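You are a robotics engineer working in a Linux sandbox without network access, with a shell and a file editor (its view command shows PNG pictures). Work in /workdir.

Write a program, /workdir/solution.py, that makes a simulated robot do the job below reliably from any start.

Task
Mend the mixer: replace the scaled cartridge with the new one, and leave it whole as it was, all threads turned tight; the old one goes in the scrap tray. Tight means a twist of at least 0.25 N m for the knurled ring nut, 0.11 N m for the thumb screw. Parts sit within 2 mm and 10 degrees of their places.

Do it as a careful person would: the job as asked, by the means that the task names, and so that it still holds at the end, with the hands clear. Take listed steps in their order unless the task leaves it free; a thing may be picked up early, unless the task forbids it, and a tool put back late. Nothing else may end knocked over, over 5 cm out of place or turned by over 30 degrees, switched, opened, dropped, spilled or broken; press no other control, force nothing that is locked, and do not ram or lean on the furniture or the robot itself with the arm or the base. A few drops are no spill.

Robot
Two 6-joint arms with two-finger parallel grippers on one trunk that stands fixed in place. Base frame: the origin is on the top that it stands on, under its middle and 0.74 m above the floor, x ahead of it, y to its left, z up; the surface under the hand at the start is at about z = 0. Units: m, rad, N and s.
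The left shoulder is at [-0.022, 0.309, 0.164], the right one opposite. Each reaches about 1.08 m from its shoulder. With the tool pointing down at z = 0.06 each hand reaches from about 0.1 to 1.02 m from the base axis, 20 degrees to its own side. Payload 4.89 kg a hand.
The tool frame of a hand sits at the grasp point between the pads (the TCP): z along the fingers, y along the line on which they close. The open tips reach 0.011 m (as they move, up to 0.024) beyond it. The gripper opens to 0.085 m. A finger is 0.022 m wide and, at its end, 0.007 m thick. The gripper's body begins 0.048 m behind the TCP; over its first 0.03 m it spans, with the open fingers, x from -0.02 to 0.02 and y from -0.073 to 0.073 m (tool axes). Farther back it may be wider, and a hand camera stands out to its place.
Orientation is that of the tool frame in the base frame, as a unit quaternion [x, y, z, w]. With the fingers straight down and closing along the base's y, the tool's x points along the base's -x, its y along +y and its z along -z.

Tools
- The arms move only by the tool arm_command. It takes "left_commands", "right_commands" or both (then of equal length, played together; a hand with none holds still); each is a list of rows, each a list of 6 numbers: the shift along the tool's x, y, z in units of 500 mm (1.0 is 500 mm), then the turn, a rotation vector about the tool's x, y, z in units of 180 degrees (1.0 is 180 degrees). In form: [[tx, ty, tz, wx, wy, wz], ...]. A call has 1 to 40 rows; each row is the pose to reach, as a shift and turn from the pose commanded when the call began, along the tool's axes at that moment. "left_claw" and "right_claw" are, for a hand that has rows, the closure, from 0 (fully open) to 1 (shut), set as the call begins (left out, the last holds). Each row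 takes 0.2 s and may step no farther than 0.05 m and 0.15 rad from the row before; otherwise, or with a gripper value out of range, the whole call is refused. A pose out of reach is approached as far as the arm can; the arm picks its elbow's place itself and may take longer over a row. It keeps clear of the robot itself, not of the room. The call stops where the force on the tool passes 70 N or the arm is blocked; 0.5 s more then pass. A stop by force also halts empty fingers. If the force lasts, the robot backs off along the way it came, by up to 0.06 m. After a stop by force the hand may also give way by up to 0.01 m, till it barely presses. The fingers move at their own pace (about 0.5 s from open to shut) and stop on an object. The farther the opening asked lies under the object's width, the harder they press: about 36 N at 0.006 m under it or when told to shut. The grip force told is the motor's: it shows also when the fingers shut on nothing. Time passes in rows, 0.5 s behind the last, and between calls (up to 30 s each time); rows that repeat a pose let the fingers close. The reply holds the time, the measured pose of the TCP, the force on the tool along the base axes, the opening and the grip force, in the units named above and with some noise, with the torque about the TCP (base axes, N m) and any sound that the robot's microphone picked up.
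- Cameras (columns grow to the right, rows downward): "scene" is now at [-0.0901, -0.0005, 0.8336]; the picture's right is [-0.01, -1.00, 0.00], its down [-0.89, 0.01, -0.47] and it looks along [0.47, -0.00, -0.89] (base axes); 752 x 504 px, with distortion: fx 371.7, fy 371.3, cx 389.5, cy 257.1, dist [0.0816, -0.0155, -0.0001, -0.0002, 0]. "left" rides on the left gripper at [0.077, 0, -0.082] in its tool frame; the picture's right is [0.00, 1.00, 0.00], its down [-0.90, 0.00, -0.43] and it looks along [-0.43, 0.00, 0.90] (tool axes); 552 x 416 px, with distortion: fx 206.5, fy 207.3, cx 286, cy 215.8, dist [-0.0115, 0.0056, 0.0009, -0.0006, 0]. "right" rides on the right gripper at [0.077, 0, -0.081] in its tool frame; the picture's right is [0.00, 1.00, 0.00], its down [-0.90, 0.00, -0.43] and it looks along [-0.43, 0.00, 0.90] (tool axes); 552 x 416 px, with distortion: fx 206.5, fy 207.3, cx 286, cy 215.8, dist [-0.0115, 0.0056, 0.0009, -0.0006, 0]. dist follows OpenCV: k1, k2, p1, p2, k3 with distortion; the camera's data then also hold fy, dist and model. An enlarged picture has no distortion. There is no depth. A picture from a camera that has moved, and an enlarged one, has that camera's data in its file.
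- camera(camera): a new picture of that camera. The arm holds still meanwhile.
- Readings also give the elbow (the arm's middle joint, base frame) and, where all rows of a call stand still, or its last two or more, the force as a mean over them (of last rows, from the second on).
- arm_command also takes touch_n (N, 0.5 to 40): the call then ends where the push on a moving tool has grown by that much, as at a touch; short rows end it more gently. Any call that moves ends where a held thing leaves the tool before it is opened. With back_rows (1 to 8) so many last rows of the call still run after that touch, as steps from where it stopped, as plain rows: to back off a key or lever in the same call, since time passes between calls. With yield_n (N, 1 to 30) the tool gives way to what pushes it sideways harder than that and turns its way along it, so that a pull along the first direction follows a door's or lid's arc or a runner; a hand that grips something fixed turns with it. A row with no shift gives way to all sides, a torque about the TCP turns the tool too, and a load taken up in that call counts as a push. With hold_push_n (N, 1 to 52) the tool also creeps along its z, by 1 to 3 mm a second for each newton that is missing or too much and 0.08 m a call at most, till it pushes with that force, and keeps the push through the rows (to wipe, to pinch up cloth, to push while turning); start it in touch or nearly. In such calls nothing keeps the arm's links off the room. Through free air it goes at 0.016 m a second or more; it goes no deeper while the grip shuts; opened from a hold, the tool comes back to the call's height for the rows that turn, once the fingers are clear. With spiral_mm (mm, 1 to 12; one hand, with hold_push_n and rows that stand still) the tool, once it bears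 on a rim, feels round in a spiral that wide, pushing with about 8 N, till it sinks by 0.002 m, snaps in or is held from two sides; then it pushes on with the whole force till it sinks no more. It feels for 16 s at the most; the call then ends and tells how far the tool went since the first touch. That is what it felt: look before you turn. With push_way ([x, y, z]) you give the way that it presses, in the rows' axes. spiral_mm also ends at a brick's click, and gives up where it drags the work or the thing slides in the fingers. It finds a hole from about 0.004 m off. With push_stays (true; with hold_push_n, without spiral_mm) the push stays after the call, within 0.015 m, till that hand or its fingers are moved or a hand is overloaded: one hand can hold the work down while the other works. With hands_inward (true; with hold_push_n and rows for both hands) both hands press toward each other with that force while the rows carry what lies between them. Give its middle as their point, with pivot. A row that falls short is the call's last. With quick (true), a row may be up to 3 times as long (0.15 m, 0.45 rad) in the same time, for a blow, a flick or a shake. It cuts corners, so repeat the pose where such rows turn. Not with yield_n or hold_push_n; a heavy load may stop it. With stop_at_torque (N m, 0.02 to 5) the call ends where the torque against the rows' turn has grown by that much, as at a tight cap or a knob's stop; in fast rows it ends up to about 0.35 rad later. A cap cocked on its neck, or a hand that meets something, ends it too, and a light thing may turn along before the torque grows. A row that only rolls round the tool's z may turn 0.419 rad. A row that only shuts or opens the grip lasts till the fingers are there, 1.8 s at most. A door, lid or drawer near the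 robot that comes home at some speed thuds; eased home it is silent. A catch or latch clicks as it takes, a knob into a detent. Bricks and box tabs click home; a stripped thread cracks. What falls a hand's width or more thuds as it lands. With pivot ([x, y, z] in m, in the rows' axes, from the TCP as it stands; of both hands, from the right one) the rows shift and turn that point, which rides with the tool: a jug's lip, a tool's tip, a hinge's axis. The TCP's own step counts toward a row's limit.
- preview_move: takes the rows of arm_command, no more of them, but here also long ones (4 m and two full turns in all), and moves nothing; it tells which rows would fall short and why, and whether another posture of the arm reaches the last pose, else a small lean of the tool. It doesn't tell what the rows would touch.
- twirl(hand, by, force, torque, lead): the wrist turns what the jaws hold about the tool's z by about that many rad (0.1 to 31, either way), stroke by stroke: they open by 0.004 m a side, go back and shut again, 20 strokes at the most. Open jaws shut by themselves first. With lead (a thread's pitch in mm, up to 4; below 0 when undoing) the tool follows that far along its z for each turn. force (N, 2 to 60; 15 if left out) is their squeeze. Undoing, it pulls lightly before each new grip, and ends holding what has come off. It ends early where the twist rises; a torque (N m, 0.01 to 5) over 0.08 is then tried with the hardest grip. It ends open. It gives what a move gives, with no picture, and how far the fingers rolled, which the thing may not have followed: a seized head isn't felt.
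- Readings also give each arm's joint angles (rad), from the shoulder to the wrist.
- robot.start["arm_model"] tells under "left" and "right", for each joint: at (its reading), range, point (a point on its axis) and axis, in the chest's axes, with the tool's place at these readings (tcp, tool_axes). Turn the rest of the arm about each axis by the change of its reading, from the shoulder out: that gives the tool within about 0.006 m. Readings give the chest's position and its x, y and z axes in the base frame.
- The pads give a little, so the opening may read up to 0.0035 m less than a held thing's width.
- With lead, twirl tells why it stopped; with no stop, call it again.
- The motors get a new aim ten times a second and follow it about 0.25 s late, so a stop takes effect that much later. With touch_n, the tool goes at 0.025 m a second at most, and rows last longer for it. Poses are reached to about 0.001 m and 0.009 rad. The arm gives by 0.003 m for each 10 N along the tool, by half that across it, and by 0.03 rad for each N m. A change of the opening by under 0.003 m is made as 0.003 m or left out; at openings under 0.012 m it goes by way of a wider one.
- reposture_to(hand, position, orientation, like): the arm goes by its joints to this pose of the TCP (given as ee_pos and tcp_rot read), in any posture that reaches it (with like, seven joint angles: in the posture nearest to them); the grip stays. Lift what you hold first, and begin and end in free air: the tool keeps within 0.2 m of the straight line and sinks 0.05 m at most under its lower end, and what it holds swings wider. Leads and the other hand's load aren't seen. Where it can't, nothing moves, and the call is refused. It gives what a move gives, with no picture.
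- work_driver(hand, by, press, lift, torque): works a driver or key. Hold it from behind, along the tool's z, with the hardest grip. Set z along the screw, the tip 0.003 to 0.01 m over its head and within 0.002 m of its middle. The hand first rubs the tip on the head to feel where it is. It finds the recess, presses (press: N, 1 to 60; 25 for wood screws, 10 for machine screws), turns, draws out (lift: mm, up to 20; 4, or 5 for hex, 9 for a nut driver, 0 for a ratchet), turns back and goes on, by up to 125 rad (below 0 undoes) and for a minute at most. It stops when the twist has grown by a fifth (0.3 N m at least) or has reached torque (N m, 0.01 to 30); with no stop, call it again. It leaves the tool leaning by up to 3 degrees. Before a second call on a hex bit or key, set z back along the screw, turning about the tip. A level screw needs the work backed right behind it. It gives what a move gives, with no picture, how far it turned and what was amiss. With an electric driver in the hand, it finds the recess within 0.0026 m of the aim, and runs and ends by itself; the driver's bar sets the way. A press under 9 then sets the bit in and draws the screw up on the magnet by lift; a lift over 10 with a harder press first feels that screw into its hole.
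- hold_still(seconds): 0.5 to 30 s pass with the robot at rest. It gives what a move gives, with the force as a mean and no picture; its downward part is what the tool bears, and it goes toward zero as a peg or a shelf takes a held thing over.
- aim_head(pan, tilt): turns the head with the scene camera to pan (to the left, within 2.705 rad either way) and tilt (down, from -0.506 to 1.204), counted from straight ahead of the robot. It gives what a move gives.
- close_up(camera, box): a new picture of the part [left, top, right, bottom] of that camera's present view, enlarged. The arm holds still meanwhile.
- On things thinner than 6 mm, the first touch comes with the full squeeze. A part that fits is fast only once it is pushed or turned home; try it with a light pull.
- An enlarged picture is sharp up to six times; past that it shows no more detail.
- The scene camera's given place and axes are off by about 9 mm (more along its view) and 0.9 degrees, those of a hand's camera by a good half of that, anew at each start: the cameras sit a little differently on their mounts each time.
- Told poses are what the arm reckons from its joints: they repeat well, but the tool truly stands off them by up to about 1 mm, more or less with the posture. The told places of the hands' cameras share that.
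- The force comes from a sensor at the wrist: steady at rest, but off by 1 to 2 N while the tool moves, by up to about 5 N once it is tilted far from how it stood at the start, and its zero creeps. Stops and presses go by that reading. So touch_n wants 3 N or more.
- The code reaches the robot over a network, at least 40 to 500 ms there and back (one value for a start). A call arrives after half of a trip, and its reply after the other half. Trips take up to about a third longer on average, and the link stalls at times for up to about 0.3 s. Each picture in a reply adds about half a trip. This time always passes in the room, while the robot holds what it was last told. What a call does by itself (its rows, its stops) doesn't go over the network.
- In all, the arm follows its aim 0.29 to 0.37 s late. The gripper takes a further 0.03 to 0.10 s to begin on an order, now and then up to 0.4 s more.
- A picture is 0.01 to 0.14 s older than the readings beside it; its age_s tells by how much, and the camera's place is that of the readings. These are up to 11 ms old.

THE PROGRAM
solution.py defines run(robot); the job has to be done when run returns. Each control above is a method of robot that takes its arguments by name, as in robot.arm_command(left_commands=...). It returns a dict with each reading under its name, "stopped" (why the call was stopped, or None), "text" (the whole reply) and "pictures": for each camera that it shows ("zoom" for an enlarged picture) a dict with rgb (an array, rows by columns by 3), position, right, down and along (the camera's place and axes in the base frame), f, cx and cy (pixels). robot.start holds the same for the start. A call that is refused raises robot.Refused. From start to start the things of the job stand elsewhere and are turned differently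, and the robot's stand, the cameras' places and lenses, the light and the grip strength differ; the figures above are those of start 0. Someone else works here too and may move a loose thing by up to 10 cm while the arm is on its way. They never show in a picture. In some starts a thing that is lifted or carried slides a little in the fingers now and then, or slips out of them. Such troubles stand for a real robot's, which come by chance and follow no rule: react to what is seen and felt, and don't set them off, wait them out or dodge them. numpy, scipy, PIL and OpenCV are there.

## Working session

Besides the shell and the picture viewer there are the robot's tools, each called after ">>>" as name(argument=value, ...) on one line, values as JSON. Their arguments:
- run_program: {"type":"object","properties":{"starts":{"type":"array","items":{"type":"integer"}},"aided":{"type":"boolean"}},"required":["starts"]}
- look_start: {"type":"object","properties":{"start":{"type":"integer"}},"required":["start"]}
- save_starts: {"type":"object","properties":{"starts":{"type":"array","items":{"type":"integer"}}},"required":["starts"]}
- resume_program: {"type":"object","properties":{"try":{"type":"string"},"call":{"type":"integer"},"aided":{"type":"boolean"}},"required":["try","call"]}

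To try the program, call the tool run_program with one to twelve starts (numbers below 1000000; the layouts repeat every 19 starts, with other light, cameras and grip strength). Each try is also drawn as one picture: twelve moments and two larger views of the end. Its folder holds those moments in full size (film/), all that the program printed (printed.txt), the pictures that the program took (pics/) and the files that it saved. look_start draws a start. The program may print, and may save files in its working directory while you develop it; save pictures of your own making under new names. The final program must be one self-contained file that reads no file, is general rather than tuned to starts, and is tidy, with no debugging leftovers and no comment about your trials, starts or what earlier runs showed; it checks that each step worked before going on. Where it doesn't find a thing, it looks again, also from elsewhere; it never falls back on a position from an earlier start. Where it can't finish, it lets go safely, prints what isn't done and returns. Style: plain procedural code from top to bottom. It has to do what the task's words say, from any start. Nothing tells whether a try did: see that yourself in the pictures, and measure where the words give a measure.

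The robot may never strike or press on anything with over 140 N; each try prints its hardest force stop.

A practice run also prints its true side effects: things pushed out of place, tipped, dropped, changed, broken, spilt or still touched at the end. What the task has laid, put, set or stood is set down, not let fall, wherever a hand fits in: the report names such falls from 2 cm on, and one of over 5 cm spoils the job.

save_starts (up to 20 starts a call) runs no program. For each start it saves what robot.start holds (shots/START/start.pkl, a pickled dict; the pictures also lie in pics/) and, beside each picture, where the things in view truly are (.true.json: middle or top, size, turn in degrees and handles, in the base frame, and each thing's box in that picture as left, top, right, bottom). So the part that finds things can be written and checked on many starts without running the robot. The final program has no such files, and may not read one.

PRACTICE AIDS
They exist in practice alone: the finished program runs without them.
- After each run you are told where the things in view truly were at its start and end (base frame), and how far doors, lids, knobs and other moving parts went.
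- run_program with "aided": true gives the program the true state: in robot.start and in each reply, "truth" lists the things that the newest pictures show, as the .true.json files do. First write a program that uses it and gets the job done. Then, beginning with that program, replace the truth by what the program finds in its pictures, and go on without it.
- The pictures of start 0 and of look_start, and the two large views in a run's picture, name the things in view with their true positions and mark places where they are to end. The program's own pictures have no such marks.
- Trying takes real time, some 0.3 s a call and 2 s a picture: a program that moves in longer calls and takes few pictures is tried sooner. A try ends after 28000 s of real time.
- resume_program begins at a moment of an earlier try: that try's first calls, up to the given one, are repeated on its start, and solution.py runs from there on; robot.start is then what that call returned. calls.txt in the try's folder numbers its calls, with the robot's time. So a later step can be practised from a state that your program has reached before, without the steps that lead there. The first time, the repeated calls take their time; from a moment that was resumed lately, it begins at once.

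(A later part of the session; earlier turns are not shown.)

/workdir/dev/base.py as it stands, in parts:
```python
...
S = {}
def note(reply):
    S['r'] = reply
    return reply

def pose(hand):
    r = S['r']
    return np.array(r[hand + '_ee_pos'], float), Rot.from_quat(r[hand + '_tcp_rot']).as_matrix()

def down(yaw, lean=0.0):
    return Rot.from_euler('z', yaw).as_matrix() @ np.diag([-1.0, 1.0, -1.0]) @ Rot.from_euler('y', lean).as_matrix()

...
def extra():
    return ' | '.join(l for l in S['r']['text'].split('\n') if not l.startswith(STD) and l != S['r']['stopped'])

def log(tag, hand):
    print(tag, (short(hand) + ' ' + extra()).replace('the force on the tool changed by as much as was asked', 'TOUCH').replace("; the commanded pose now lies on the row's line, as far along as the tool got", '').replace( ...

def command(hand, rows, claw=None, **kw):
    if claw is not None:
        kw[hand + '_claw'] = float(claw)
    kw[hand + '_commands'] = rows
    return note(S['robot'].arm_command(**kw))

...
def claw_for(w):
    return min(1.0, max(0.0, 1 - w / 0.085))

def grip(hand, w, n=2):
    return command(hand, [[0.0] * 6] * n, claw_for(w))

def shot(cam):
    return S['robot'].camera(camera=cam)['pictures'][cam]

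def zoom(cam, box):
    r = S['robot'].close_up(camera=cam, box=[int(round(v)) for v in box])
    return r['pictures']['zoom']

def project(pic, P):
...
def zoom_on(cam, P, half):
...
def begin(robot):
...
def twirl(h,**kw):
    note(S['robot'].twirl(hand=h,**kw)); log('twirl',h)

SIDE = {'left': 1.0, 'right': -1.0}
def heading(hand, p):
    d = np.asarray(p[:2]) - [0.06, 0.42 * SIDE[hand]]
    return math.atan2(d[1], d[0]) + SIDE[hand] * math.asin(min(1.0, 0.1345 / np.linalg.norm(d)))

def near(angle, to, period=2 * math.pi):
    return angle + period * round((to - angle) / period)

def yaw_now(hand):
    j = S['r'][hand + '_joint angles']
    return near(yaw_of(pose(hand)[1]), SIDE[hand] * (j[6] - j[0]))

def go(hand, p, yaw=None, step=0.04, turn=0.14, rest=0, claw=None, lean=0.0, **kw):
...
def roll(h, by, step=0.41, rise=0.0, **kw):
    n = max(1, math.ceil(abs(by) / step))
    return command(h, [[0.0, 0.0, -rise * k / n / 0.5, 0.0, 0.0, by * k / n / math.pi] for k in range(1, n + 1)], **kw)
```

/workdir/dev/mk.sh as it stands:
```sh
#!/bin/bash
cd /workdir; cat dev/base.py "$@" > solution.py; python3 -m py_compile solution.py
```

```bash
cd /workdir; head -12 runs/021*/printed.txt | cut -c1-250
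```

```text
roll t=714.5 p=[0.2453, -0.1293, 0.2286] yaw=-120.3 F=[-2.7, -2.0, 0.9] T=[0.2, 0.26, 0.02] w=0.0208 g=35.2 stop= 
[(-92.0, [0.246, -0.09, 0.187], [0.173, 0.201]), (-40.0, [0.245, -0.13, 0.201], [0.189, 0.213])]
roll t=723.5 p=[0.2452, -0.1291, 0.2274] yaw=-120.3 F=[-2.9, -0.9, 0.1] T=[0.09, 0.28, 0.0] w=0.0208 g=35.6 stop= 
[(-91.0, [0.246, -0.09, 0.187], [0.173, 0.201]), (-1.0, [0.245, -0.13, 0.201], [0.189, 0.213])]
roll t=734.6 p=[0.2453, -0.1291, 0.2266] yaw=-120.3 F=[2.3, 2.5, -0.1] T=[0.27, 0.24, 0.02] w=0.0208 g=35.1 stop= 
[(-91.0, [0.245, -0.09, 0.187], [0.173, 0.201]), (39.0, [0.245, -0.13, 0.2], [0.188, 0.212])]
roll t=745.7 p=[0.2451, -0.1294, 0.2255] yaw=-120.3 F=[0.5, -1.6, 0.1] T=[0.18, 0.24, -0.03] w=0.0208 g=36.5 stop= 
[(-90.0, [0.245, -0.09, 0.187], [0.173, 0.201]), (77.0, [0.245, -0.13, 0.199], [0.187, 0.211])]
roll t=754.4 p=[0.2442, -0.1305, 0.2252] yaw=42.7 F=[1.0, -2.7, -0.2] T=[0.12, -0.06, -0.06] w=0.0204 g=35.6 stop=row 9 (right hand): the torque grew by the amount asked; the commanded pose is now the measured one 
[(-90.0, [0.245, -0.09, 0.187], [0.175, 0.2]), (-81.0, [0.245, -0.13, 0.199], [0.187, 0.211])]
140.8 Tz 0.02 sd 0.00 [(-90.0, [0.245, -0.09, 0.187], [0.175, 0.2]), (-83.0, [0.245, -0.13, 0.199], [0.187, 0.211])] 
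137.8 Tz 0.02 sd 0.00 [(-90.0, [0.245, -0.09, 0.187], [0.175, 0.2]), (-86.0, [0.245, -0.13, 0.199], [0.187, 0.211])] 
```

```bash
cd /workdir; grep -n -m3 -B1 -A1 "75[0-9]\.[0-9] s" runs/021*/calls.txt; cat > dev/e13.py <<'E'
def tr(h,*names):
    r = S['robot'].camera(camera=h)
    return [(t['yaw'],t['centre'],t['foot_top_z']) for t in r['truth'] if any(name in t['name'] for name in names)]
def run(robot):
    begin(robot)
    h='right'
    for i in range(7):
        roll(h,5.6,rise=-0.0007,stop_at_torque=0.06)
        if S['r']['stopped']: break
        grip(h,0.03,1)
        roll(h,-5.6)
        grip(h,0,1)
    log('seat',h)
    grip(h,0.03,1);go(h,pose(h)[0],2.5); grip(h,0,1)
    for tq in (0.11,0.14,0.17,0.2,0.25,0.3):
        twirl(h,by=1.5,force=30,torque=tq,lead=0.8); print(tq,tr(h,'screw','lever'))
        if 'crack' in extra(): break
    grip(h,0,1)
    for tq in (0.06,0.09,0.11,0.14,0.17,0.2):
        roll(h,-0.3,step=0.05,stop_at_torque=tq); log('undo',h); print(tq,tr(h,'screw'))
        if not S['r']['stopped']: break
        roll(h,0.01)
E
dev/mk.sh dev/e13.py
```

```text
257-257 746.8 s arm_command
258:258 750.2 s arm_command
259:259 751.3 s arm_command
260:260 754.4 s arm_command
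261-261 754.4 s camera
```

>>> resume_program(try="020_start0", call=237, aided=true)

```text
start 0: the program ran to its end; ended at 842 s after 53 calls; force stops 0; side effects: mx screw is still touched; picture: runs/022_start0/film.png
truly, at the start (base frame, m): new cartridge middle [0.233, -0.302, 0.042], turned -6.0 degrees; mixer lever middle [0.245, -0.09, 0.188], turned -90.0 degrees; chrome shroud middle [0.245, -0.13, 0.161], turned -90.0 degrees; thumb screw middle [0.245, -0.13, 0.199], turned -90.0 degrees; scrap top [0.26, 0.16, 0.004], turned -90.0 degrees; leaflet middle [0.519, -0.174, 0.133], turned -98.0 degrees
truly, at the end (base frame, m): mixer lever middle [0.245, -0.09, 0.187], turned -90.0 degrees; chrome shroud middle [0.245, -0.13, 0.161], turned -90.0 degrees; thumb screw middle [0.245, -0.13, 0.199], turned -112.0 degrees; scaled cartridge middle [0.261, 0.159, 0.046], turned -90.0 degrees; scrap top [0.26, 0.16, 0.004], turned -90.0 degrees; leaflet middle [0.519, -0.174, 0.133], turned -98.0 degrees; scrap tray middle [0.26, 0.16, 0.016], turned -90.0 degrees
strokes: 2 | stopped: the twist at the wrist rose to the torque asked for
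0.2 [(-90.0, [0.245, -0.09, 0.187], [0.175, 0.2]), (-109.0, [0.245, -0.13, 0.199], [0.187, 0.211])]
twirl t=818.0 p=[0.2445, -0.1293, 0.2263] yaw=108.6 F=[0.7, -0.5, 0.0] T=[0.08, 0.09, 0.0] w=0.0315 g=0.1 stop=the twist at the wrist rose to the torque asked for fingers rolled: 0.0 | strokes: 2 | stopped: the twist at the wrist rose to the torque asked for
0.25 [(-90.0, [0.245, -0.09, 0.187], [0.175, 0.2]), (-108.0, [0.245, -0.13, 0.199], [0.187, 0.211])]
twirl t=829.9 p=[0.2447, -0.1291, 0.2263] yaw=100.1 F=[0.8, -0.2, -0.1] T=[0.04, 0.11, -0.01] w=0.0315 g=0.1 stop=the twist at the wrist rose to the torque asked for fingers rolled: 0.0 | strokes: 2 | stopped: the twist at the wrist rose to the torque asked for
0.3 [(-90.0, [0.245, -0.09, 0.187], [0.175, 0.2]), (-114.0, [0.245, -0.13, 0.199], [0.187, 0.211])]
undo t=831.9 p=[0.2447, -0.1291, 0.2264] yaw=100.6 F=[0.6, -1.5, 0.9] T=[0.16, 0.1, 0.29] w=0.0204 g=35.5 stop=row 2 (right hand): the torque grew by the amount asked; the commanded pose is now the measured one 
0.06 [(-113.0, [0.245, -0.13, 0.199], [0.187, 0.211])]
undo t=833.8 p=[0.2447, -0.1291, 0.2264] yaw=100.3 F=[1.3, -1.3, 0.3] T=[0.16, 0.1, 0.25] w=0.0204 g=35.8 stop=row 2 (right hand): the torque grew by the amount asked; the commanded pose is now the measured one 
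0.09 [(-113.0, [0.245, -0.13, 0.199], [0.187, 0.211])]
undo t=835.6 p=[0.2447, -0.129, 0.2264] yaw=100.3 F=[1.3, -0.5, -0.1] T=[0.12, 0.17, 0.25] w=0.0204 g=35.5 stop=row 2 (right hand): the torque grew by the amount asked; the commanded pose is now the measured one 
0.11 [(-113.0, [0.245, -0.13, 0.199], [0.187, 0.211])]
undo t=837.5 p=[0.2447, -0.1291, 0.2263] yaw=100.4 F=[-0.1, -1.5, 0.9] T=[0.19, 0.07, 0.21] w=0.0204 g=36.1 stop=row 2 (right hand): the torque grew by the amount asked; the commanded pose is now the measured one 
0.14 [(-113.0, [0.245, -0.13, 0.199], [0.187, 0.211])]
undo t=839.4 p=[0.2447, -0.129, 0.2263] yaw=100.4 F=[0.2, -2.0, 0.8] T=[0.17, 0.09, 0.29] w=0.0204 g=35.4 stop=row 3 (right hand): the torque grew by the amount asked; the commanded pose is now the measured one 
0.17 [(-113.0, [0.245, -0.13, 0.199], [0.187, 0.211])]
undo t=841.4 p=[0.2447, -0.129, 0.2263] yaw=101.2 F=[2.3, -0.3, 0.0] T=[0.05, 0.21, 0.23] w=0.0204 g=35.9 stop=row 3 (right hand): the torque grew by the amount asked; the commanded pose is now the measured one 
0.2 [(-112.0, [0.245, -0.13, 0.199], [0.187, 0.211])]
```

```bash
cd /workdir; head -8 runs/022*/printed.txt | cut -c1-250
```

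```text
seat t=754.1 p=[0.2443, -0.1303, 0.2254] yaw=44.5 F=[0.9, -0.1, 0.0] T=[0.03, 0.09, -0.01] w=0.0204 g=36.0 stop=row 8 (right hand): the torque grew by the amount asked; the commanded pose is now the measured one 
twirl t=771.6 p=[0.2445, -0.1295, 0.2259] yaw=125.0 F=[0.8, -0.7, 0.1] T=[0.09, 0.11, -0.01] w=0.0313 g=0.1 stop=the twist at the wrist rose to the torque asked for fingers rolled: 0.017 | strokes: 2 | stopped: the twist at the wrist rose to the torq
0.11 [(-90.0, [0.245, -0.09, 0.187], [0.175, 0.2]), (-97.0, [0.245, -0.13, 0.199], [0.187, 0.211])]
twirl t=783.5 p=[0.2444, -0.1295, 0.226] yaw=121.4 F=[0.3, -1.1, -0.1] T=[0.17, 0.04, -0.01] w=0.0315 g=0.0 stop=the twist at the wrist rose to the torque asked for fingers rolled: 0.017 | strokes: 2 | stopped: the twist at the wrist rose to the torq
0.14 [(-90.0, [0.245, -0.09, 0.187], [0.175, 0.2]), (-102.0, [0.245, -0.13, 0.199], [0.187, 0.211])]
twirl t=794.8 p=[0.2445, -0.1295, 0.2262] yaw=118.7 F=[0.8, -0.7, 0.1] T=[0.11, 0.1, -0.01] w=0.0315 g=0.0 stop=the twist at the wrist rose to the torque asked for fingers rolled: 0.0 | strokes: 2 | stopped: the twist at the wrist rose to the torque 
0.17 [(-90.0, [0.245, -0.09, 0.187], [0.175, 0.2]), (-105.0, [0.245, -0.13, 0.199], [0.187, 0.211])]
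twirl t=806.0 p=[0.2445, -0.1295, 0.2263] yaw=116.5 F=[0.5, -0.7, 0.0] T=[0.11, 0.07, -0.01] w=0.0315 g=0.0 stop=the twist at the wrist rose to the torque asked for fingers rolled: 0.0 | strokes: 2 | stopped: the twist at the wrist rose to the torque
```

```bash
cd /workdir; cat >> dev/base.py <<'E'

def polar(hand, psi, reach):
    c, s = math.cos(psi), math.sin(psi)
    k = -SIDE[hand] * 0.1345
    return np.array([0.06 + reach * c - k * s, 0.42 * SIDE[hand] + reach * s + k * c])

def swing(hand, psi, reach, z):
    p0, R0 = pose(hand); y0 = yaw_now(hand)
    psi0 = -SIDE[hand] * S['r'][hand + '_joint angles'][0]
    r0 = math.sqrt(max(0.0, np.sum((p0[:2] - [0.06, 0.42 * SIDE[hand]]) ** 2) - 0.1345 ** 2))
    n = max(2, math.ceil(abs(psi - y0) / 0.13), math.ceil(math.hypot((psi - psi0) * (max(r0, reach) + 0.1), reach - r0, z - p0[2]) / 0.04))
    pts = [(np.r_[polar(hand, psi0 + (psi - psi0) * k / n, r0 + (reach - r0) * k / n), p0[2] + (z - p0[2]) * k / n], y0 + (psi - y0) * k / n) for k in range(1, n + 1)]
    for i in range(0, n, 20):
        p0, R0 = pose(hand)
        command(hand, [[float(v) for v in np.r_[R0.T @ (p - p0) / 0.5, Rot.from_matrix(R0.T @ down(y)).as_rotvec() / math.pi]] for p, y in pts[i:i + 20]])
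E
cat > dev/e14.py <<'E'
def prev(h,pts):
    p0,R0=pose(h); y0=yaw_now(h)
    rows=[]
    for p,y in pts:
        y=near(y,heading(h,p))
        rows.append([float(v) for v in np.r_[R0.T@(np.array(p)-p0)/0.5,0,0,-(y-y0)/math.pi]])
    return S['robot'].preview_move(**{h+'_commands':rows})
def run(robot):
    begin(robot)
    T={t['name']:t for t in robot.start['truth']}
    M=np.array(T['thumb screw']['centre'])*[1,1,0]
    swing('right',-2.3,0.5,0.4); log('r','right')
    swing('left',0.5,0.45,0.4); log('l','left')
    note(robot.aim_head(pan=0,tilt=1.15)); shot('scene')
    zoom('scene',[200,120,560,361])
    h='left'
    go(h,M+[0,0,0.4],0)
    if abs(M[1]+0.13)<0.01:
      for ang in (-1.0,):
        for rho in (0.18,0.2,0.22,0.24,0.26,0.28,0.3):
          p=np.array([0.06+rho*math.cos(ang),0.42+rho*math.sin(ang)]); psi=heading(h,p)
          for z in (0.08,0.024):
            out=''
            for dy in np.arange(-2.8,2.9,0.7):
                r=prev(h,[([*p,0.3],psi+dy),([*p,z],psi+dy)]); out+='+' if 'every' in r['text'] else '.'
            print(rho,z,out)
    for z in (0.36,0.25):
        for y in (-3.6,-2.03,-0.46,1.1)[::1 if z>0.3 else -1]:
            go(h,M+[0,0,z],y,rest=1)
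            if z>0.3: shot(h)
            zoom_on(h,M+[0,0,0.15 if z>0.3 else 0.2],0.08 if z>0.3 else 0.06)
    go(h,M+[0.002,-0.002,0.24],0,claw=claw_for(0.036))
    go(h,M+[0.002,-0.002,0.2265],0,rest=2);log('off',h)
    for y in (0,-1.57,-3.14,-1.57,0,1.57):
        p=pose(h)[0]
        go(h,p,y,rest=1); log('pre',h)
        grip(h,0,4); log('grip',h)
        q=pose(h)[0]; grip(h,0.034,1)
        go(h,[q[0],q[1],0.2265],y)
E
dev/mk.sh dev/e14.py
```

```text
(no output)
```

>>> run_program(starts=[0,2,7], aided=true)

```text
start 0: the program ran to its end; ended at 102 s after 182 calls; force stops 0; side effects: none; picture: runs/023_start0/film.png
truly, at the start (base frame, m): new cartridge middle [0.233, -0.302, 0.042], turned -6.0 degrees; mixer lever middle [0.245, -0.09, 0.188], turned -90.0 degrees; chrome shroud middle [0.245, -0.13, 0.161], turned -90.0 degrees; thumb screw middle [0.245, -0.13, 0.199], turned -90.0 degrees; scrap top [0.26, 0.16, 0.004], turned -90.0 degrees; leaflet middle [0.519, -0.174, 0.133], turned -98.0 degrees
truly, at the end (base frame, m): new cartridge middle [0.233, -0.302, 0.042], turned -6.0 degrees; mixer lever middle [0.245, -0.09, 0.188], turned -90.0 degrees; chrome shroud middle [0.245, -0.13, 0.161], turned -90.0 degrees; thumb screw middle [0.245, -0.13, 0.199], turned -90.0 degrees; scrap top [0.26, 0.16, 0.004], turned -90.0 degrees; leaflet middle [0.519, -0.174, 0.133], turned -98.0 degrees; scrap tray middle [0.26, 0.16, 0.016], turned -90.0 degrees
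r t=6.6 p=[-0.173, -0.8822, 0.4004] yaw=-131.6 F=[0.4, -0.8, 0.0] T=[0.12, 0.07, -0.01] w=0.0853 g=0.0 stop= 
l t=12.1 p=[0.5196, 0.517, 0.4] yaw=28.7 F=[-0.2, 0.9, -0.9] T=[-0.12, -0.03, 0.0] w=0.0853 g=0.2 stop= 
0.18 0.08 .........
0.18 0.024 .........
0.2 0.08 +..+....+
0.2 0.024 .........
0.22 0.08 ++++.++++
0.22 0.024 .........
0.24 0.08 +++++++++
0.24 0.024 .........
0.26 0.08 +++++++++
0.26 0.024 +++++++++
0.28 0.08 +++++++++
0.28 0.024 +++++++++
0.3 0.08 +++++++++
0.3 0.024 +++++++++
off t=60.3 p=[0.2468, -0.1328, 0.2263] yaw=-0.1 F=[0.3, 0.7, 0.7] T=[-0.1, 0.05, 0.0] w=0.0363 g=0.1 stop= 
pre t=61.3 p=[0.2469, -0.1327, 0.2263] yaw=-0.1 F=[0.9, 0.9, 0.1] T=[-0.12, 0.13, 0.0] w=0.0363 g=0.0 stop= 
grip t=63.0 p=[0.2469, -0.1303, 0.2267] yaw=-0.1 F=[-0.6, 9.8, 1.2] T=[0.0, -0.05, -0.01] w=0.0208 g=36.1 stop= 
pre t=68.5 p=[0.2466, -0.132, 0.2259] yaw=-89.9 F=[0.0, 0.8, 0.1] T=[-0.11, 0.01, -0.01] w=0.0344 g=0.0 stop= 
grip t=70.2 p=[0.2447, -0.1324, 0.2263] yaw=-90.0 F=[-8.1, 0.9, 1.5] T=[-0.04, 0.26, 0.01] w=0.0208 g=36.0 stop= 
pre t=75.8 p=[0.2469, -0.1326, 0.2259] yaw=-179.7 F=[-0.1, 0.7, -0.6] T=[-0.1, -0.01, 0.0] w=0.0344 g=0.1 stop= 
grip t=77.4 p=[0.2471, -0.1301, 0.226] yaw=-179.5 F=[-0.5, 9.0, 0.5] T=[0.06, -0.01, -0.01] w=0.0208 g=35.4 stop= 
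pre t=83.0 p=[0.2471, -0.1323, 0.2269] yaw=-89.9 F=[-0.2, 0.9, -0.6] T=[-0.13, -0.02, 0.0] w=0.0344 g=0.1 stop= 
grip t=84.7 p=[0.2448, -0.1325, 0.2271] yaw=-90.0 F=[-6.0, 0.5, 0.1] T=[-0.05, 0.28, 0.0] w=0.0208 g=35.4 stop= 
pre t=90.2 p=[0.2476, -0.1327, 0.2258] yaw=-0.0 F=[0.3, 1.1, 0.0] T=[-0.16, 0.05, -0.01] w=0.0344 g=0.0 stop= 
grip t=91.9 p=[0.2475, -0.1302, 0.2259] yaw=-0.0 F=[-0.7, 8.8, 1.3] T=[0.16, 0.04, -0.03] w=0.0208 g=35.7 stop= 
pre t=97.5 p=[0.2474, -0.1323, 0.2267] yaw=90.4 F=[-0.4, 1.6, -0.1] T=[-0.22, -0.06, -0.01] w=0.0344 g=0.0 stop= 
grip t=99.5 p=[0.2445, -0.1322, 0.2268] yaw=90.3 F=[-8.0, 2.1, 0.4] T=[-0.26, 0.17, -0.01] w=0.0208 g=35.8 stop=

start 2: the program ran to its end; ended at 96 s after 55 calls; force stops 0; side effects: none; picture: runs/023_start2/film.png
truly, at the start (base frame, m): new cartridge middle [0.042, -0.172, 0.042], turned -144.0 degrees; mixer lever middle [0.145, 0.009, 0.188], turned -90.0 degrees; chrome shroud middle [0.145, -0.03, 0.161], turned -90.0 degrees; thumb screw middle [0.145, -0.03, 0.199], turned -90.0 degrees; scrap top [0.16, 0.26, 0.004], turned -90.0 degrees; leaflet middle [0.476, -0.072, 0.133], turned -79.0 degrees
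truly, at the end (base frame, m): new cartridge middle [0.042, -0.172, 0.042], turned -144.0 degrees; mixer lever middle [0.145, 0.01, 0.188], turned -90.0 degrees; chrome shroud middle [0.145, -0.03, 0.161], turned -90.0 degrees; thumb screw middle [0.145, -0.03, 0.199], turned -90.0 degrees; scrap top [0.16, 0.26, 0.004], turned -90.0 degrees; leaflet middle [0.476, -0.072, 0.133], turned -79.0 degrees; scrap tray middle [0.16, 0.26, 0.016], turned -90.0 degrees
r t=8.7 p=[-0.1729, -0.8822, 0.401] yaw=-131.6 F=[-0.1, -0.1, -0.2] T=[0.01, -0.02, 0.02] w=0.0852 g=0.0 stop= 
l t=11.4 p=[0.5195, 0.5188, 0.4001] yaw=28.8 F=[0.5, -0.1, 0.1] T=[0.03, 0.05, -0.02] w=0.0852 g=0.1 stop= 
off t=54.2 p=[0.147, -0.0319, 0.2273] yaw=-0.3 F=[0.6, 0.0, 0.6] T=[0.0, 0.07, 0.01] w=0.036 g=0.1 stop= 
pre t=55.3 p=[0.1471, -0.0321, 0.2274] yaw=0.1 F=[0.7, 0.1, 0.3] T=[0.0, 0.08, 0.01] w=0.036 g=0.0 stop= 
grip t=57.0 p=[0.1471, -0.0299, 0.2275] yaw=0.1 F=[0.8, 7.5, 1.7] T=[0.12, 0.04, 0.0] w=0.0207 g=36.0 stop= 
pre t=62.7 p=[0.1468, -0.0322, 0.226] yaw=-90.1 F=[0.3, 0.0, -0.1] T=[0.02, 0.05, 0.0] w=0.0343 g=0.1 stop= 
grip t=64.3 p=[0.1452, -0.0318, 0.2261] yaw=-90.1 F=[-5.9, 0.2, 1.0] T=[-0.04, 0.18, -0.01] w=0.0207 g=35.7 stop= 
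pre t=70.0 p=[0.147, -0.0321, 0.226] yaw=179.8 F=[0.5, -0.1, 0.0] T=[0.01, 0.08, 0.0] w=0.0343 g=0.1 stop= 
grip t=71.7 p=[0.1468, -0.03, 0.2261] yaw=179.8 F=[0.4, 8.9, 2.2] T=[0.14, 0.12, 0.03] w=0.0207 g=36.4 stop= 
pre t=77.3 p=[0.147, -0.0323, 0.227] yaw=-90.3 F=[1.2, 0.0, 0.2] T=[-0.01, 0.19, 0.0] w=0.0343 g=0.1 stop= 
grip t=79.0 p=[0.1451, -0.0323, 0.2274] yaw=-90.3 F=[-5.9, -0.1, 0.5] T=[0.07, 0.22, 0.0] w=0.0207 g=35.6 stop= 
pre t=84.6 p=[0.147, -0.0318, 0.226] yaw=-0.0 F=[0.4, 0.2, 0.5] T=[-0.04, 0.07, -0.01] w=0.0343 g=0.1 stop= 
grip t=86.3 p=[0.147, -0.03, 0.2262] yaw=-0.0 F=[0.6, 7.2, 1.4] T=[0.13, 0.09, -0.01] w=0.0207 g=35.8 stop= 
pre t=91.9 p=[0.1469, -0.032, 0.2259] yaw=89.8 F=[0.1, 0.0, 0.0] T=[-0.01, 0.0, 0.0] w=0.0343 g=0.1 stop= 
grip t=93.6 p=[0.1451, -0.0318, 0.2262] yaw=89.8 F=[-5.7, 0.1, 0.9] T=[0.02, 0.26, 0.01] w=0.0207 g=35.3 stop=

start 7: the program ran to its end; ended at 107 s after 56 calls; force stops 0; side effects: none; picture: runs/023_start7/film.png
truly, at the start (base frame, m): new cartridge middle [0.4, 0.042, 0.042], turned 3.0 degrees; mixer lever middle [0.295, 0.06, 0.188], turned -90.0 degrees; chrome shroud middle [0.295, 0.02, 0.161], turned -90.0 degrees; thumb screw middle [0.295, 0.02, 0.199], turned -90.0 degrees; scrap top [0.31, 0.31, 0.004], turned -90.0 degrees; leaflet middle [0.585, -0.082, 0.133], turned -74.0 degrees
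truly, at the end (base frame, m): new cartridge middle [0.4, 0.042, 0.042], turned 3.0 degrees; mixer lever middle [0.295, 0.06, 0.188], turned -90.0 degrees; chrome shroud middle [0.295, 0.02, 0.161], turned -90.0 degrees; thumb screw middle [0.295, 0.02, 0.199], turned -90.0 degrees; scrap top [0.31, 0.31, 0.004], turned -90.0 degrees; leaflet middle [0.585, -0.082, 0.133], turned -74.0 degrees; scrap tray middle [0.31, 0.31, 0.016], turned -90.0 degrees
r t=11.9 p=[-0.1729, -0.8822, 0.4017] yaw=-131.9 F=[-0.2, -0.5, -0.1] T=[0.09, -0.04, 0.01] w=0.0852 g=0.1 stop= 
l t=14.2 p=[0.5195, 0.5181, 0.4] yaw=28.4 F=[0.4, 0.0, 0.5] T=[0.01, 0.05, 0.0] w=0.0852 g=0.0 stop= 
off t=61.5 p=[0.2973, 0.0176, 0.2261] yaw=-0.0 F=[0.2, 0.3, 1.0] T=[-0.03, 0.01, 0.0] w=0.0364 g=0.1 stop= 
pre t=62.8 p=[0.2973, 0.0177, 0.2262] yaw=-0.0 F=[0.0, 0.0, 0.9] T=[0.01, 0.0, 0.01] w=0.0364 g=0.0 stop= 
grip t=64.6 p=[0.2974, 0.0201, 0.2264] yaw=-0.0 F=[-0.2, 9.5, 1.2] T=[0.11, 0.0, 0.0] w=0.0208 g=44.5 stop= 
pre t=70.7 p=[0.2975, 0.0178, 0.2267] yaw=-90.1 F=[0.3, 0.8, 0.0] T=[-0.11, 0.04, 0.0] w=0.0343 g=0.1 stop= 
grip t=72.8 p=[0.2951, 0.0177, 0.227] yaw=-90.2 F=[-7.8, 0.3, 2.0] T=[0.01, 0.19, 0.0] w=0.0208 g=44.6 stop= 
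pre t=78.9 p=[0.2975, 0.0178, 0.2262] yaw=-179.7 F=[-0.1, 0.6, 0.5] T=[-0.09, 0.0, 0.0] w=0.0343 g=0.0 stop= 
grip t=80.7 p=[0.2977, 0.02, 0.226] yaw=-179.5 F=[-1.0, 8.6, 1.3] T=[0.12, -0.04, -0.01] w=0.0208 g=44.6 stop= 
pre t=86.8 p=[0.2973, 0.0172, 0.227] yaw=-89.8 F=[0.2, 0.3, 0.3] T=[-0.04, 0.01, 0.01] w=0.0343 g=0.1 stop= 
grip t=88.7 p=[0.2951, 0.0174, 0.227] yaw=-90.0 F=[-8.1, 0.6, 1.9] T=[0.03, 0.21, 0.0] w=0.0208 g=44.7 stop= 
pre t=94.8 p=[0.2981, 0.0174, 0.2262] yaw=0.2 F=[-0.3, 0.4, 0.6] T=[-0.05, -0.05, 0.0] w=0.0343 g=0.1 stop= 
grip t=96.7 p=[0.2981, 0.0199, 0.2265] yaw=0.2 F=[-0.8, 9.9, 2.2] T=[0.08, 0.03, 0.0] w=0.0208 g=44.8 stop= 
pre t=102.8 p=[0.2976, 0.018, 0.2268] yaw=90.2 F=[0.1, 0.1, 0.3] T=[-0.01, 0.0, 0.0] w=0.0343 g=0.1 stop= 
grip t=104.6 p=[0.2951, 0.0179, 0.2269] yaw=90.2 F=[-8.7, 0.6, 1.3] T=[-0.04, 0.19, 0.0] w=0.0208 g=44.3 stop=
```

```bash
cd /workdir; ls runs | tail -3; head -17 runs/023*/printed.txt | cut -c1-150
```

```text
023_start0
023_start2
023_start7
==> runs/023_start0/printed.txt <==
r t=6.6 p=[-0.173, -0.8822, 0.4004] yaw=-131.6 F=[0.4, -0.8, 0.0] T=[0.12, 0.07, -0.01] w=0.0853 g=0.0 stop= 
l t=12.1 p=[0.5196, 0.517, 0.4] yaw=28.7 F=[-0.2, 0.9, -0.9] T=[-0.12, -0.03, 0.0] w=0.0853 g=0.2 stop= 
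0.18 0.08 .........
0.18 0.024 .........
0.2 0.08 +..+....+
0.2 0.024 .........
0.22 0.08 ++++.++++
0.22 0.024 .........
0.24 0.08 +++++++++
0.24 0.024 .........
0.26 0.08 +++++++++
0.26 0.024 +++++++++
0.28 0.08 +++++++++
0.28 0.024 +++++++++
0.3 0.08 +++++++++
0.3 0.024 +++++++++
off t=60.3 p=[0.2468, -0.1328, 0.2263] yaw=-0.1 F=[0.3, 0.7, 0.7] T=[-0.1, 0.05, 0.0] w=0.0363 g=0.1 stop= 

==> runs/023_start2/printed.txt <==
r t=8.7 p=[-0.1729, -0.8822, 0.401] yaw=-131.6 F=[-0.1, -0.1, -0.2] T=[0.01, -0.02, 0.02] w=0.0852 g=0.0 stop= 
l t=11.4 p=[0.5195, 0.5188, 0.4001] yaw=28.8 F=[0.5, -0.1, 0.1] T=[0.03, 0.05, -0.02] w=0.0852 g=0.1 stop= 
off t=54.2 p=[0.147, -0.0319, 0.2273] yaw=-0.3 F=[0.6, 0.0, 0.6] T=[0.0, 0.07, 0.01] w=0.036 g=0.1 stop= 
pre t=55.3 p=[0.1471, -0.0321, 0.2274] yaw=0.1 F=[0.7, 0.1, 0.3] T=[0.0, 0.08, 0.01] w=0.036 g=0.0 stop= 
grip t=57.0 p=[0.1471, -0.0299, 0.2275] yaw=0.1 F=[0.8, 7.5, 1.7] T=[0.12, 0.04, 0.0] w=0.0207 g=36.0 stop= 
pre t=62.7 p=[0.1468, -0.0322, 0.226] yaw=-90.1 F=[0.3, 0.0, -0.1] T=[0.02, 0.05, 0.0] w=0.0343 g=0.1 stop= 
grip t=64.3 p=[0.1452, -0.0318, 0.2261] yaw=-90.1 F=[-5.9, 0.2, 1.0] T=[-0.04, 0.18, -0.01] w=0.0207 g=35.7 stop= 
pre t=70.0 p=[0.147, -0.0321, 0.226] yaw=179.8 F=[0.5, -0.1, 0.0] T=[0.01, 0.08, 0.0] w=0.0343 g=0.1 stop= 
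grip t=71.7 p=[0.1468, -0.03, 0.2261] yaw=179.8 F=[0.4, 8.9, 2.2] T=[0.14, 0.12, 0.03] w=0.0207 g=36.4 stop= 
pre t=77.3 p=[0.147, -0.0323, 0.227] yaw=-90.3 F=[1.2, 0.0, 0.2] T=[-0.01, 0.19, 0.0] w=0.0343 g=0.1 stop= 
grip t=79.0 p=[0.1451, -0.0323, 0.2274] yaw=-90.3 F=[-5.9, -0.1, 0.5] T=[0.07, 0.22, 0.0] w=0.0207 g=35.6 stop= 
pre t=84.6 p=[0.147, -0.0318, 0.226] yaw=-0.0 F=[0.4, 0.2, 0.5] T=[-0.04, 0.07, -0.01] w=0.0343 g=0.1 stop= 
grip t=86.3 p=[0.147, -0.03, 0.2262] yaw=-0.0 F=[0.6, 7.2, 1.4] T=[0.13, 0.09, -0.01] w=0.0207 g=35.8 stop= 
pre t=91.9 p=[0.1469, -0.032, 0.2259] yaw=89.8 F=[0.1, 0.0, 0.0] T=[-0.01, 0.0, 0.0] w=0.0343 g=0.1 stop= 
grip t=93.6 p=[0.1451, -0.0318, 0.2262] yaw=89.8 F=[-5.7, 0.1, 0.9] T=[0.02, 0.26, 0.01] w=0.0207 g=35.3 stop= 

==> runs/023_start7/printed.txt <==
r t=11.9 p=[-0.1729, -0.8822, 0.4017] yaw=-131.9 F=[-0.2, -0.5, -0.1] T=[0.09, -0.04, 0.01] w=0.0852 g=0.1 stop= 
l t=14.2 p=[0.5195, 0.5181, 0.4] yaw=28.4 F=[0.4, 0.0, 0.5] T=[0.01, 0.05, 0.0] w=0.0852 g=0.0 stop= 
off t=61.5 p=[0.2973, 0.0176, 0.2261] yaw=-0.0 F=[0.2, 0.3, 1.0] T=[-0.03, 0.01, 0.0] w=0.0364 g=0.1 stop= 
pre t=62.8 p=[0.2973, 0.0177, 0.2262] yaw=-0.0 F=[0.0, 0.0, 0.9] T=[0.01, 0.0, 0.01] w=0.0364 g=0.0 stop= 
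grip t=64.6 p=[0.2974, 0.0201, 0.2264] yaw=-0.0 F=[-0.2, 9.5, 1.2] T=[0.11, 0.0, 0.0] w=0.0208 g=44.5 stop= 
pre t=70.7 p=[0.2975, 0.0178, 0.2267] yaw=-90.1 F=[0.3, 0.8, 0.0] T=[-0.11, 0.04, 0.0] w=0.0343 g=0.1 stop= 
grip t=72.8 p=[0.2951, 0.0177, 0.227] yaw=-90.2 F=[-7.8, 0.3, 2.0] T=[0.01, 0.19, 0.0] w=0.0208 g=44.6 stop= 
pre t=78.9 p=[0.2975, 0.0178, 0.2262] yaw=-179.7 F=[-0.1, 0.6, 0.5] T=[-0.09, 0.0, 0.0] w=0.0343 g=0.0 stop= 
grip t=80.7 p=[0.2977, 0.02, 0.226] yaw=-179.5 F=[-1.0, 8.6, 1.3] T=[0.12, -0.04, -0.01] w=0.0208 g=44.6 stop= 
pre t=86.8 p=[0.2973, 0.0172, 0.227] yaw=-89.8 F=[0.2, 0.3, 0.3] T=[-0.04, 0.01, 0.01] w=0.0343 g=0.1 stop= 
grip t=88.7 p=[0.2951, 0.0174, 0.227] yaw=-90.0 F=[-8.1, 0.6, 1.9] T=[0.03, 0.21, 0.0] w=0.0208 g=44.7 stop= 
pre t=94.8 p=[0.2981, 0.0174, 0.2262] yaw=0.2 F=[-0.3, 0.4, 0.6] T=[-0.05, -0.05, 0.0] w=0.0343 g=0.1 stop= 
grip t=96.7 p=[0.2981, 0.0199, 0.2265] yaw=0.2 F=[-0.8, 9.9, 2.2] T=[0.08, 0.03, 0.0] w=0.0208 g=44.8 stop= 
pre t=102.8 p=[0.2976, 0.018, 0.2268] yaw=90.2 F=[0.1, 0.1, 0.3] T=[-0.01, 0.0, 0.0] w=0.0343 g=0.1 stop= 
grip t=104.6 p=[0.2951, 0.0179, 0.2269] yaw=90.2 F=[-8.7, 0.6, 1.3] T=[-0.04, 0.19, 0.0] w=0.0208 g=44.3 stop= 
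```

```bash
cd /workdir; python3 - <<'E'
import cv2,glob,numpy as np
rows=[]
for s in (0,2,7):
    f=sorted(glob.glob(f'runs/023_start{s}/pics/*.png'))
    sc=[x for x in f if 'scene' in x][1]; z=[x for x in f if 'zoom' in x]
    ims=[cv2.resize(cv2.imread(x),(414,312),interpolation=cv2.INTER_AREA) for x in [sc,z[1],z[5],z[7]]]
    rows.append(np.hstack(ims))
cv2.imwrite('m1.png',np.vstack(rows))
E
```

```text
(no output)
```

View /workdir/m1.png

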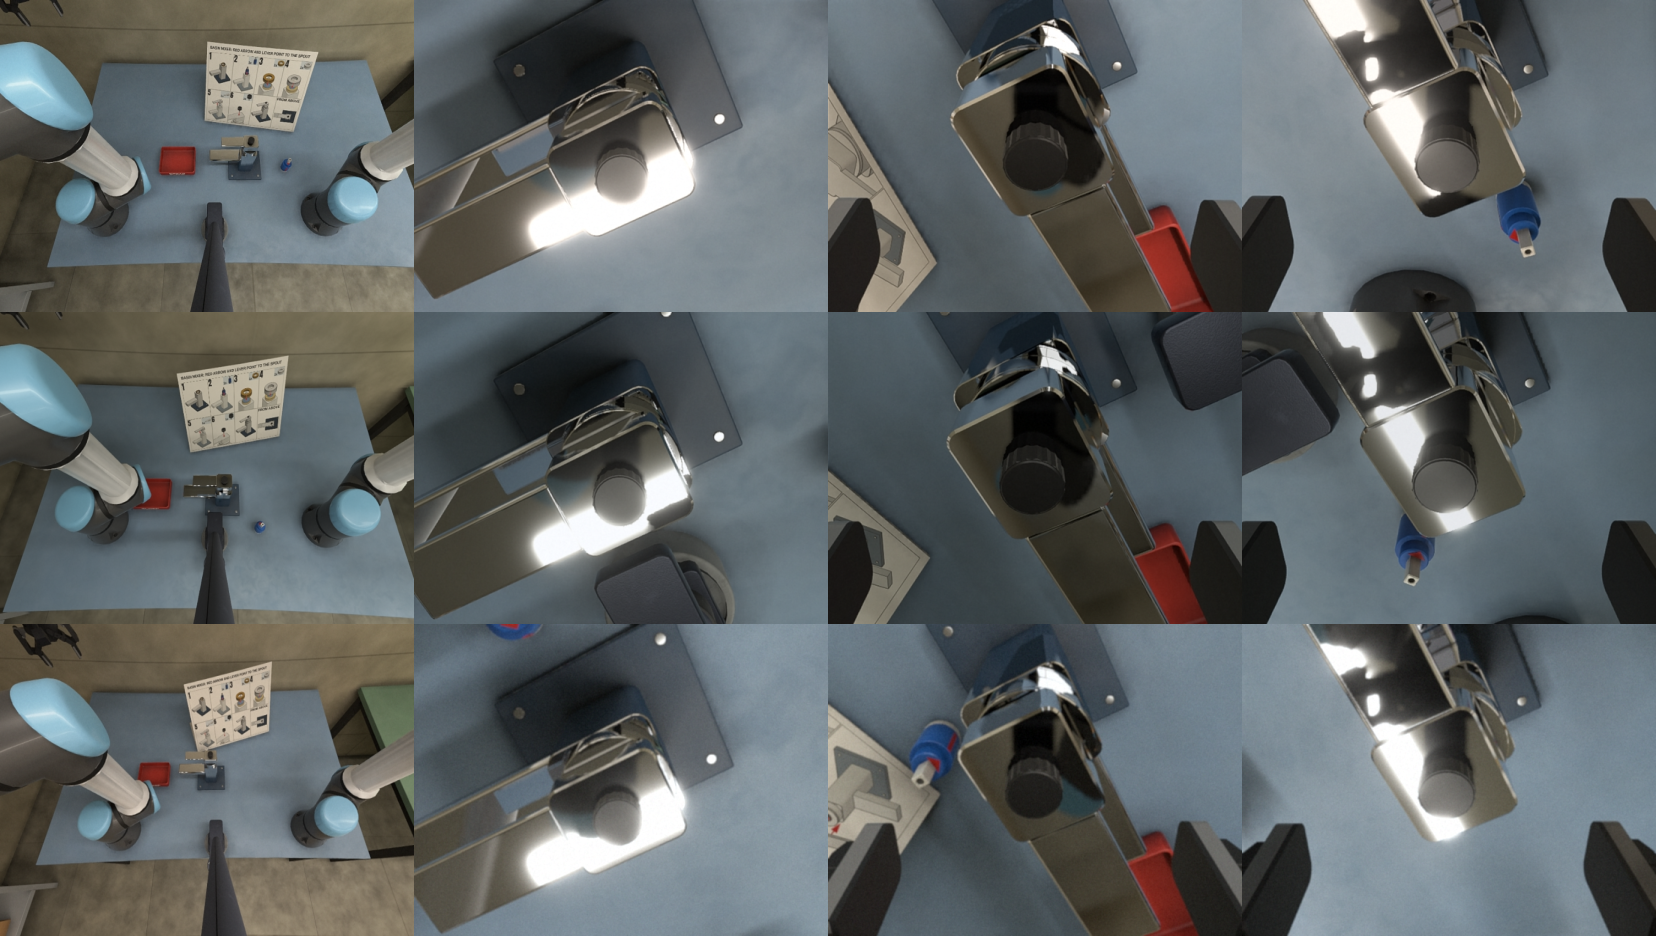

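```bash
cd /workdir; cat > dev/util.py <<'E'
import json,glob,cv2,numpy as np,sys
def load(f):
    p=json.load(open(f[:-4]+'.json'))
    for k in ('position','right','down','along','dist'):
        if k in p: p[k]=np.array(p[k],float)
    p['rgb']=cv2.imread(f)[:,:,::-1].copy(); p['file']=f
    return p
def pics(run,kind='*'):
    d=sorted(glob.glob(f'/workdir/runs/{run}*'))[0]
    return [load(f) for f in sorted(glob.glob(f'{d}/pics/*_{kind}.png'))]
def pic(run,n):
    d=sorted(glob.glob(f'/workdir/runs/{run}*'))[0]
    return load(glob.glob(f'{d}/pics/{n:03d}_*.png')[0])
def tile(ims,cols,out='/workdir/m1.png',size=None):
    if size: ims=[cv2.resize(i,size,interpolation=cv2.INTER_AREA) for i in ims]
    ims=list(ims)
    while len(ims)%cols: ims.append(ims[0]*0)
    cv2.imwrite(out,np.vstack([np.hstack(ims[i:i+cols]) for i in range(0,len(ims),cols)])[:,:,::-1])
E
cat > t2.py <<'E'
import sys; sys.path.insert(0,'dev')
from util import *; from base import project
def bird(p,c,z,half,res):
    n=int(2*half/res); g=(np.arange(n)-n/2)*res
    P=np.stack([c[0]-g[:,None]+0*g[None],c[1]-g[None]+0*g[:,None],np.full((n,n),z)],-1)
    uv=project(p,P).astype(np.float32)
    im=cv2.remap(p['rgb'],uv[...,0],uv[...,1],cv2.INTER_LINEAR)
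    for k in range(-20,21):
        t=int(round(n/2+k*0.01/res))
        if 0<=t<n:
            im[t,::4]=(255,255,0) if k%5 else (255,0,0); im[::4,t]=(255,255,0) if k%5 else (255,0,0)
    return im
z=pics('023_start0','zoom'); l=pics('023_start0','left')
ims=[bird(z[2],(0.245,-0.09),0.2,0.08,0.0002),bird(l[2],(0.245,-0.09),0.008,0.12,0.0003)]
tile(ims,2)
E
python3 t2.py
```

```text
(no output)
```

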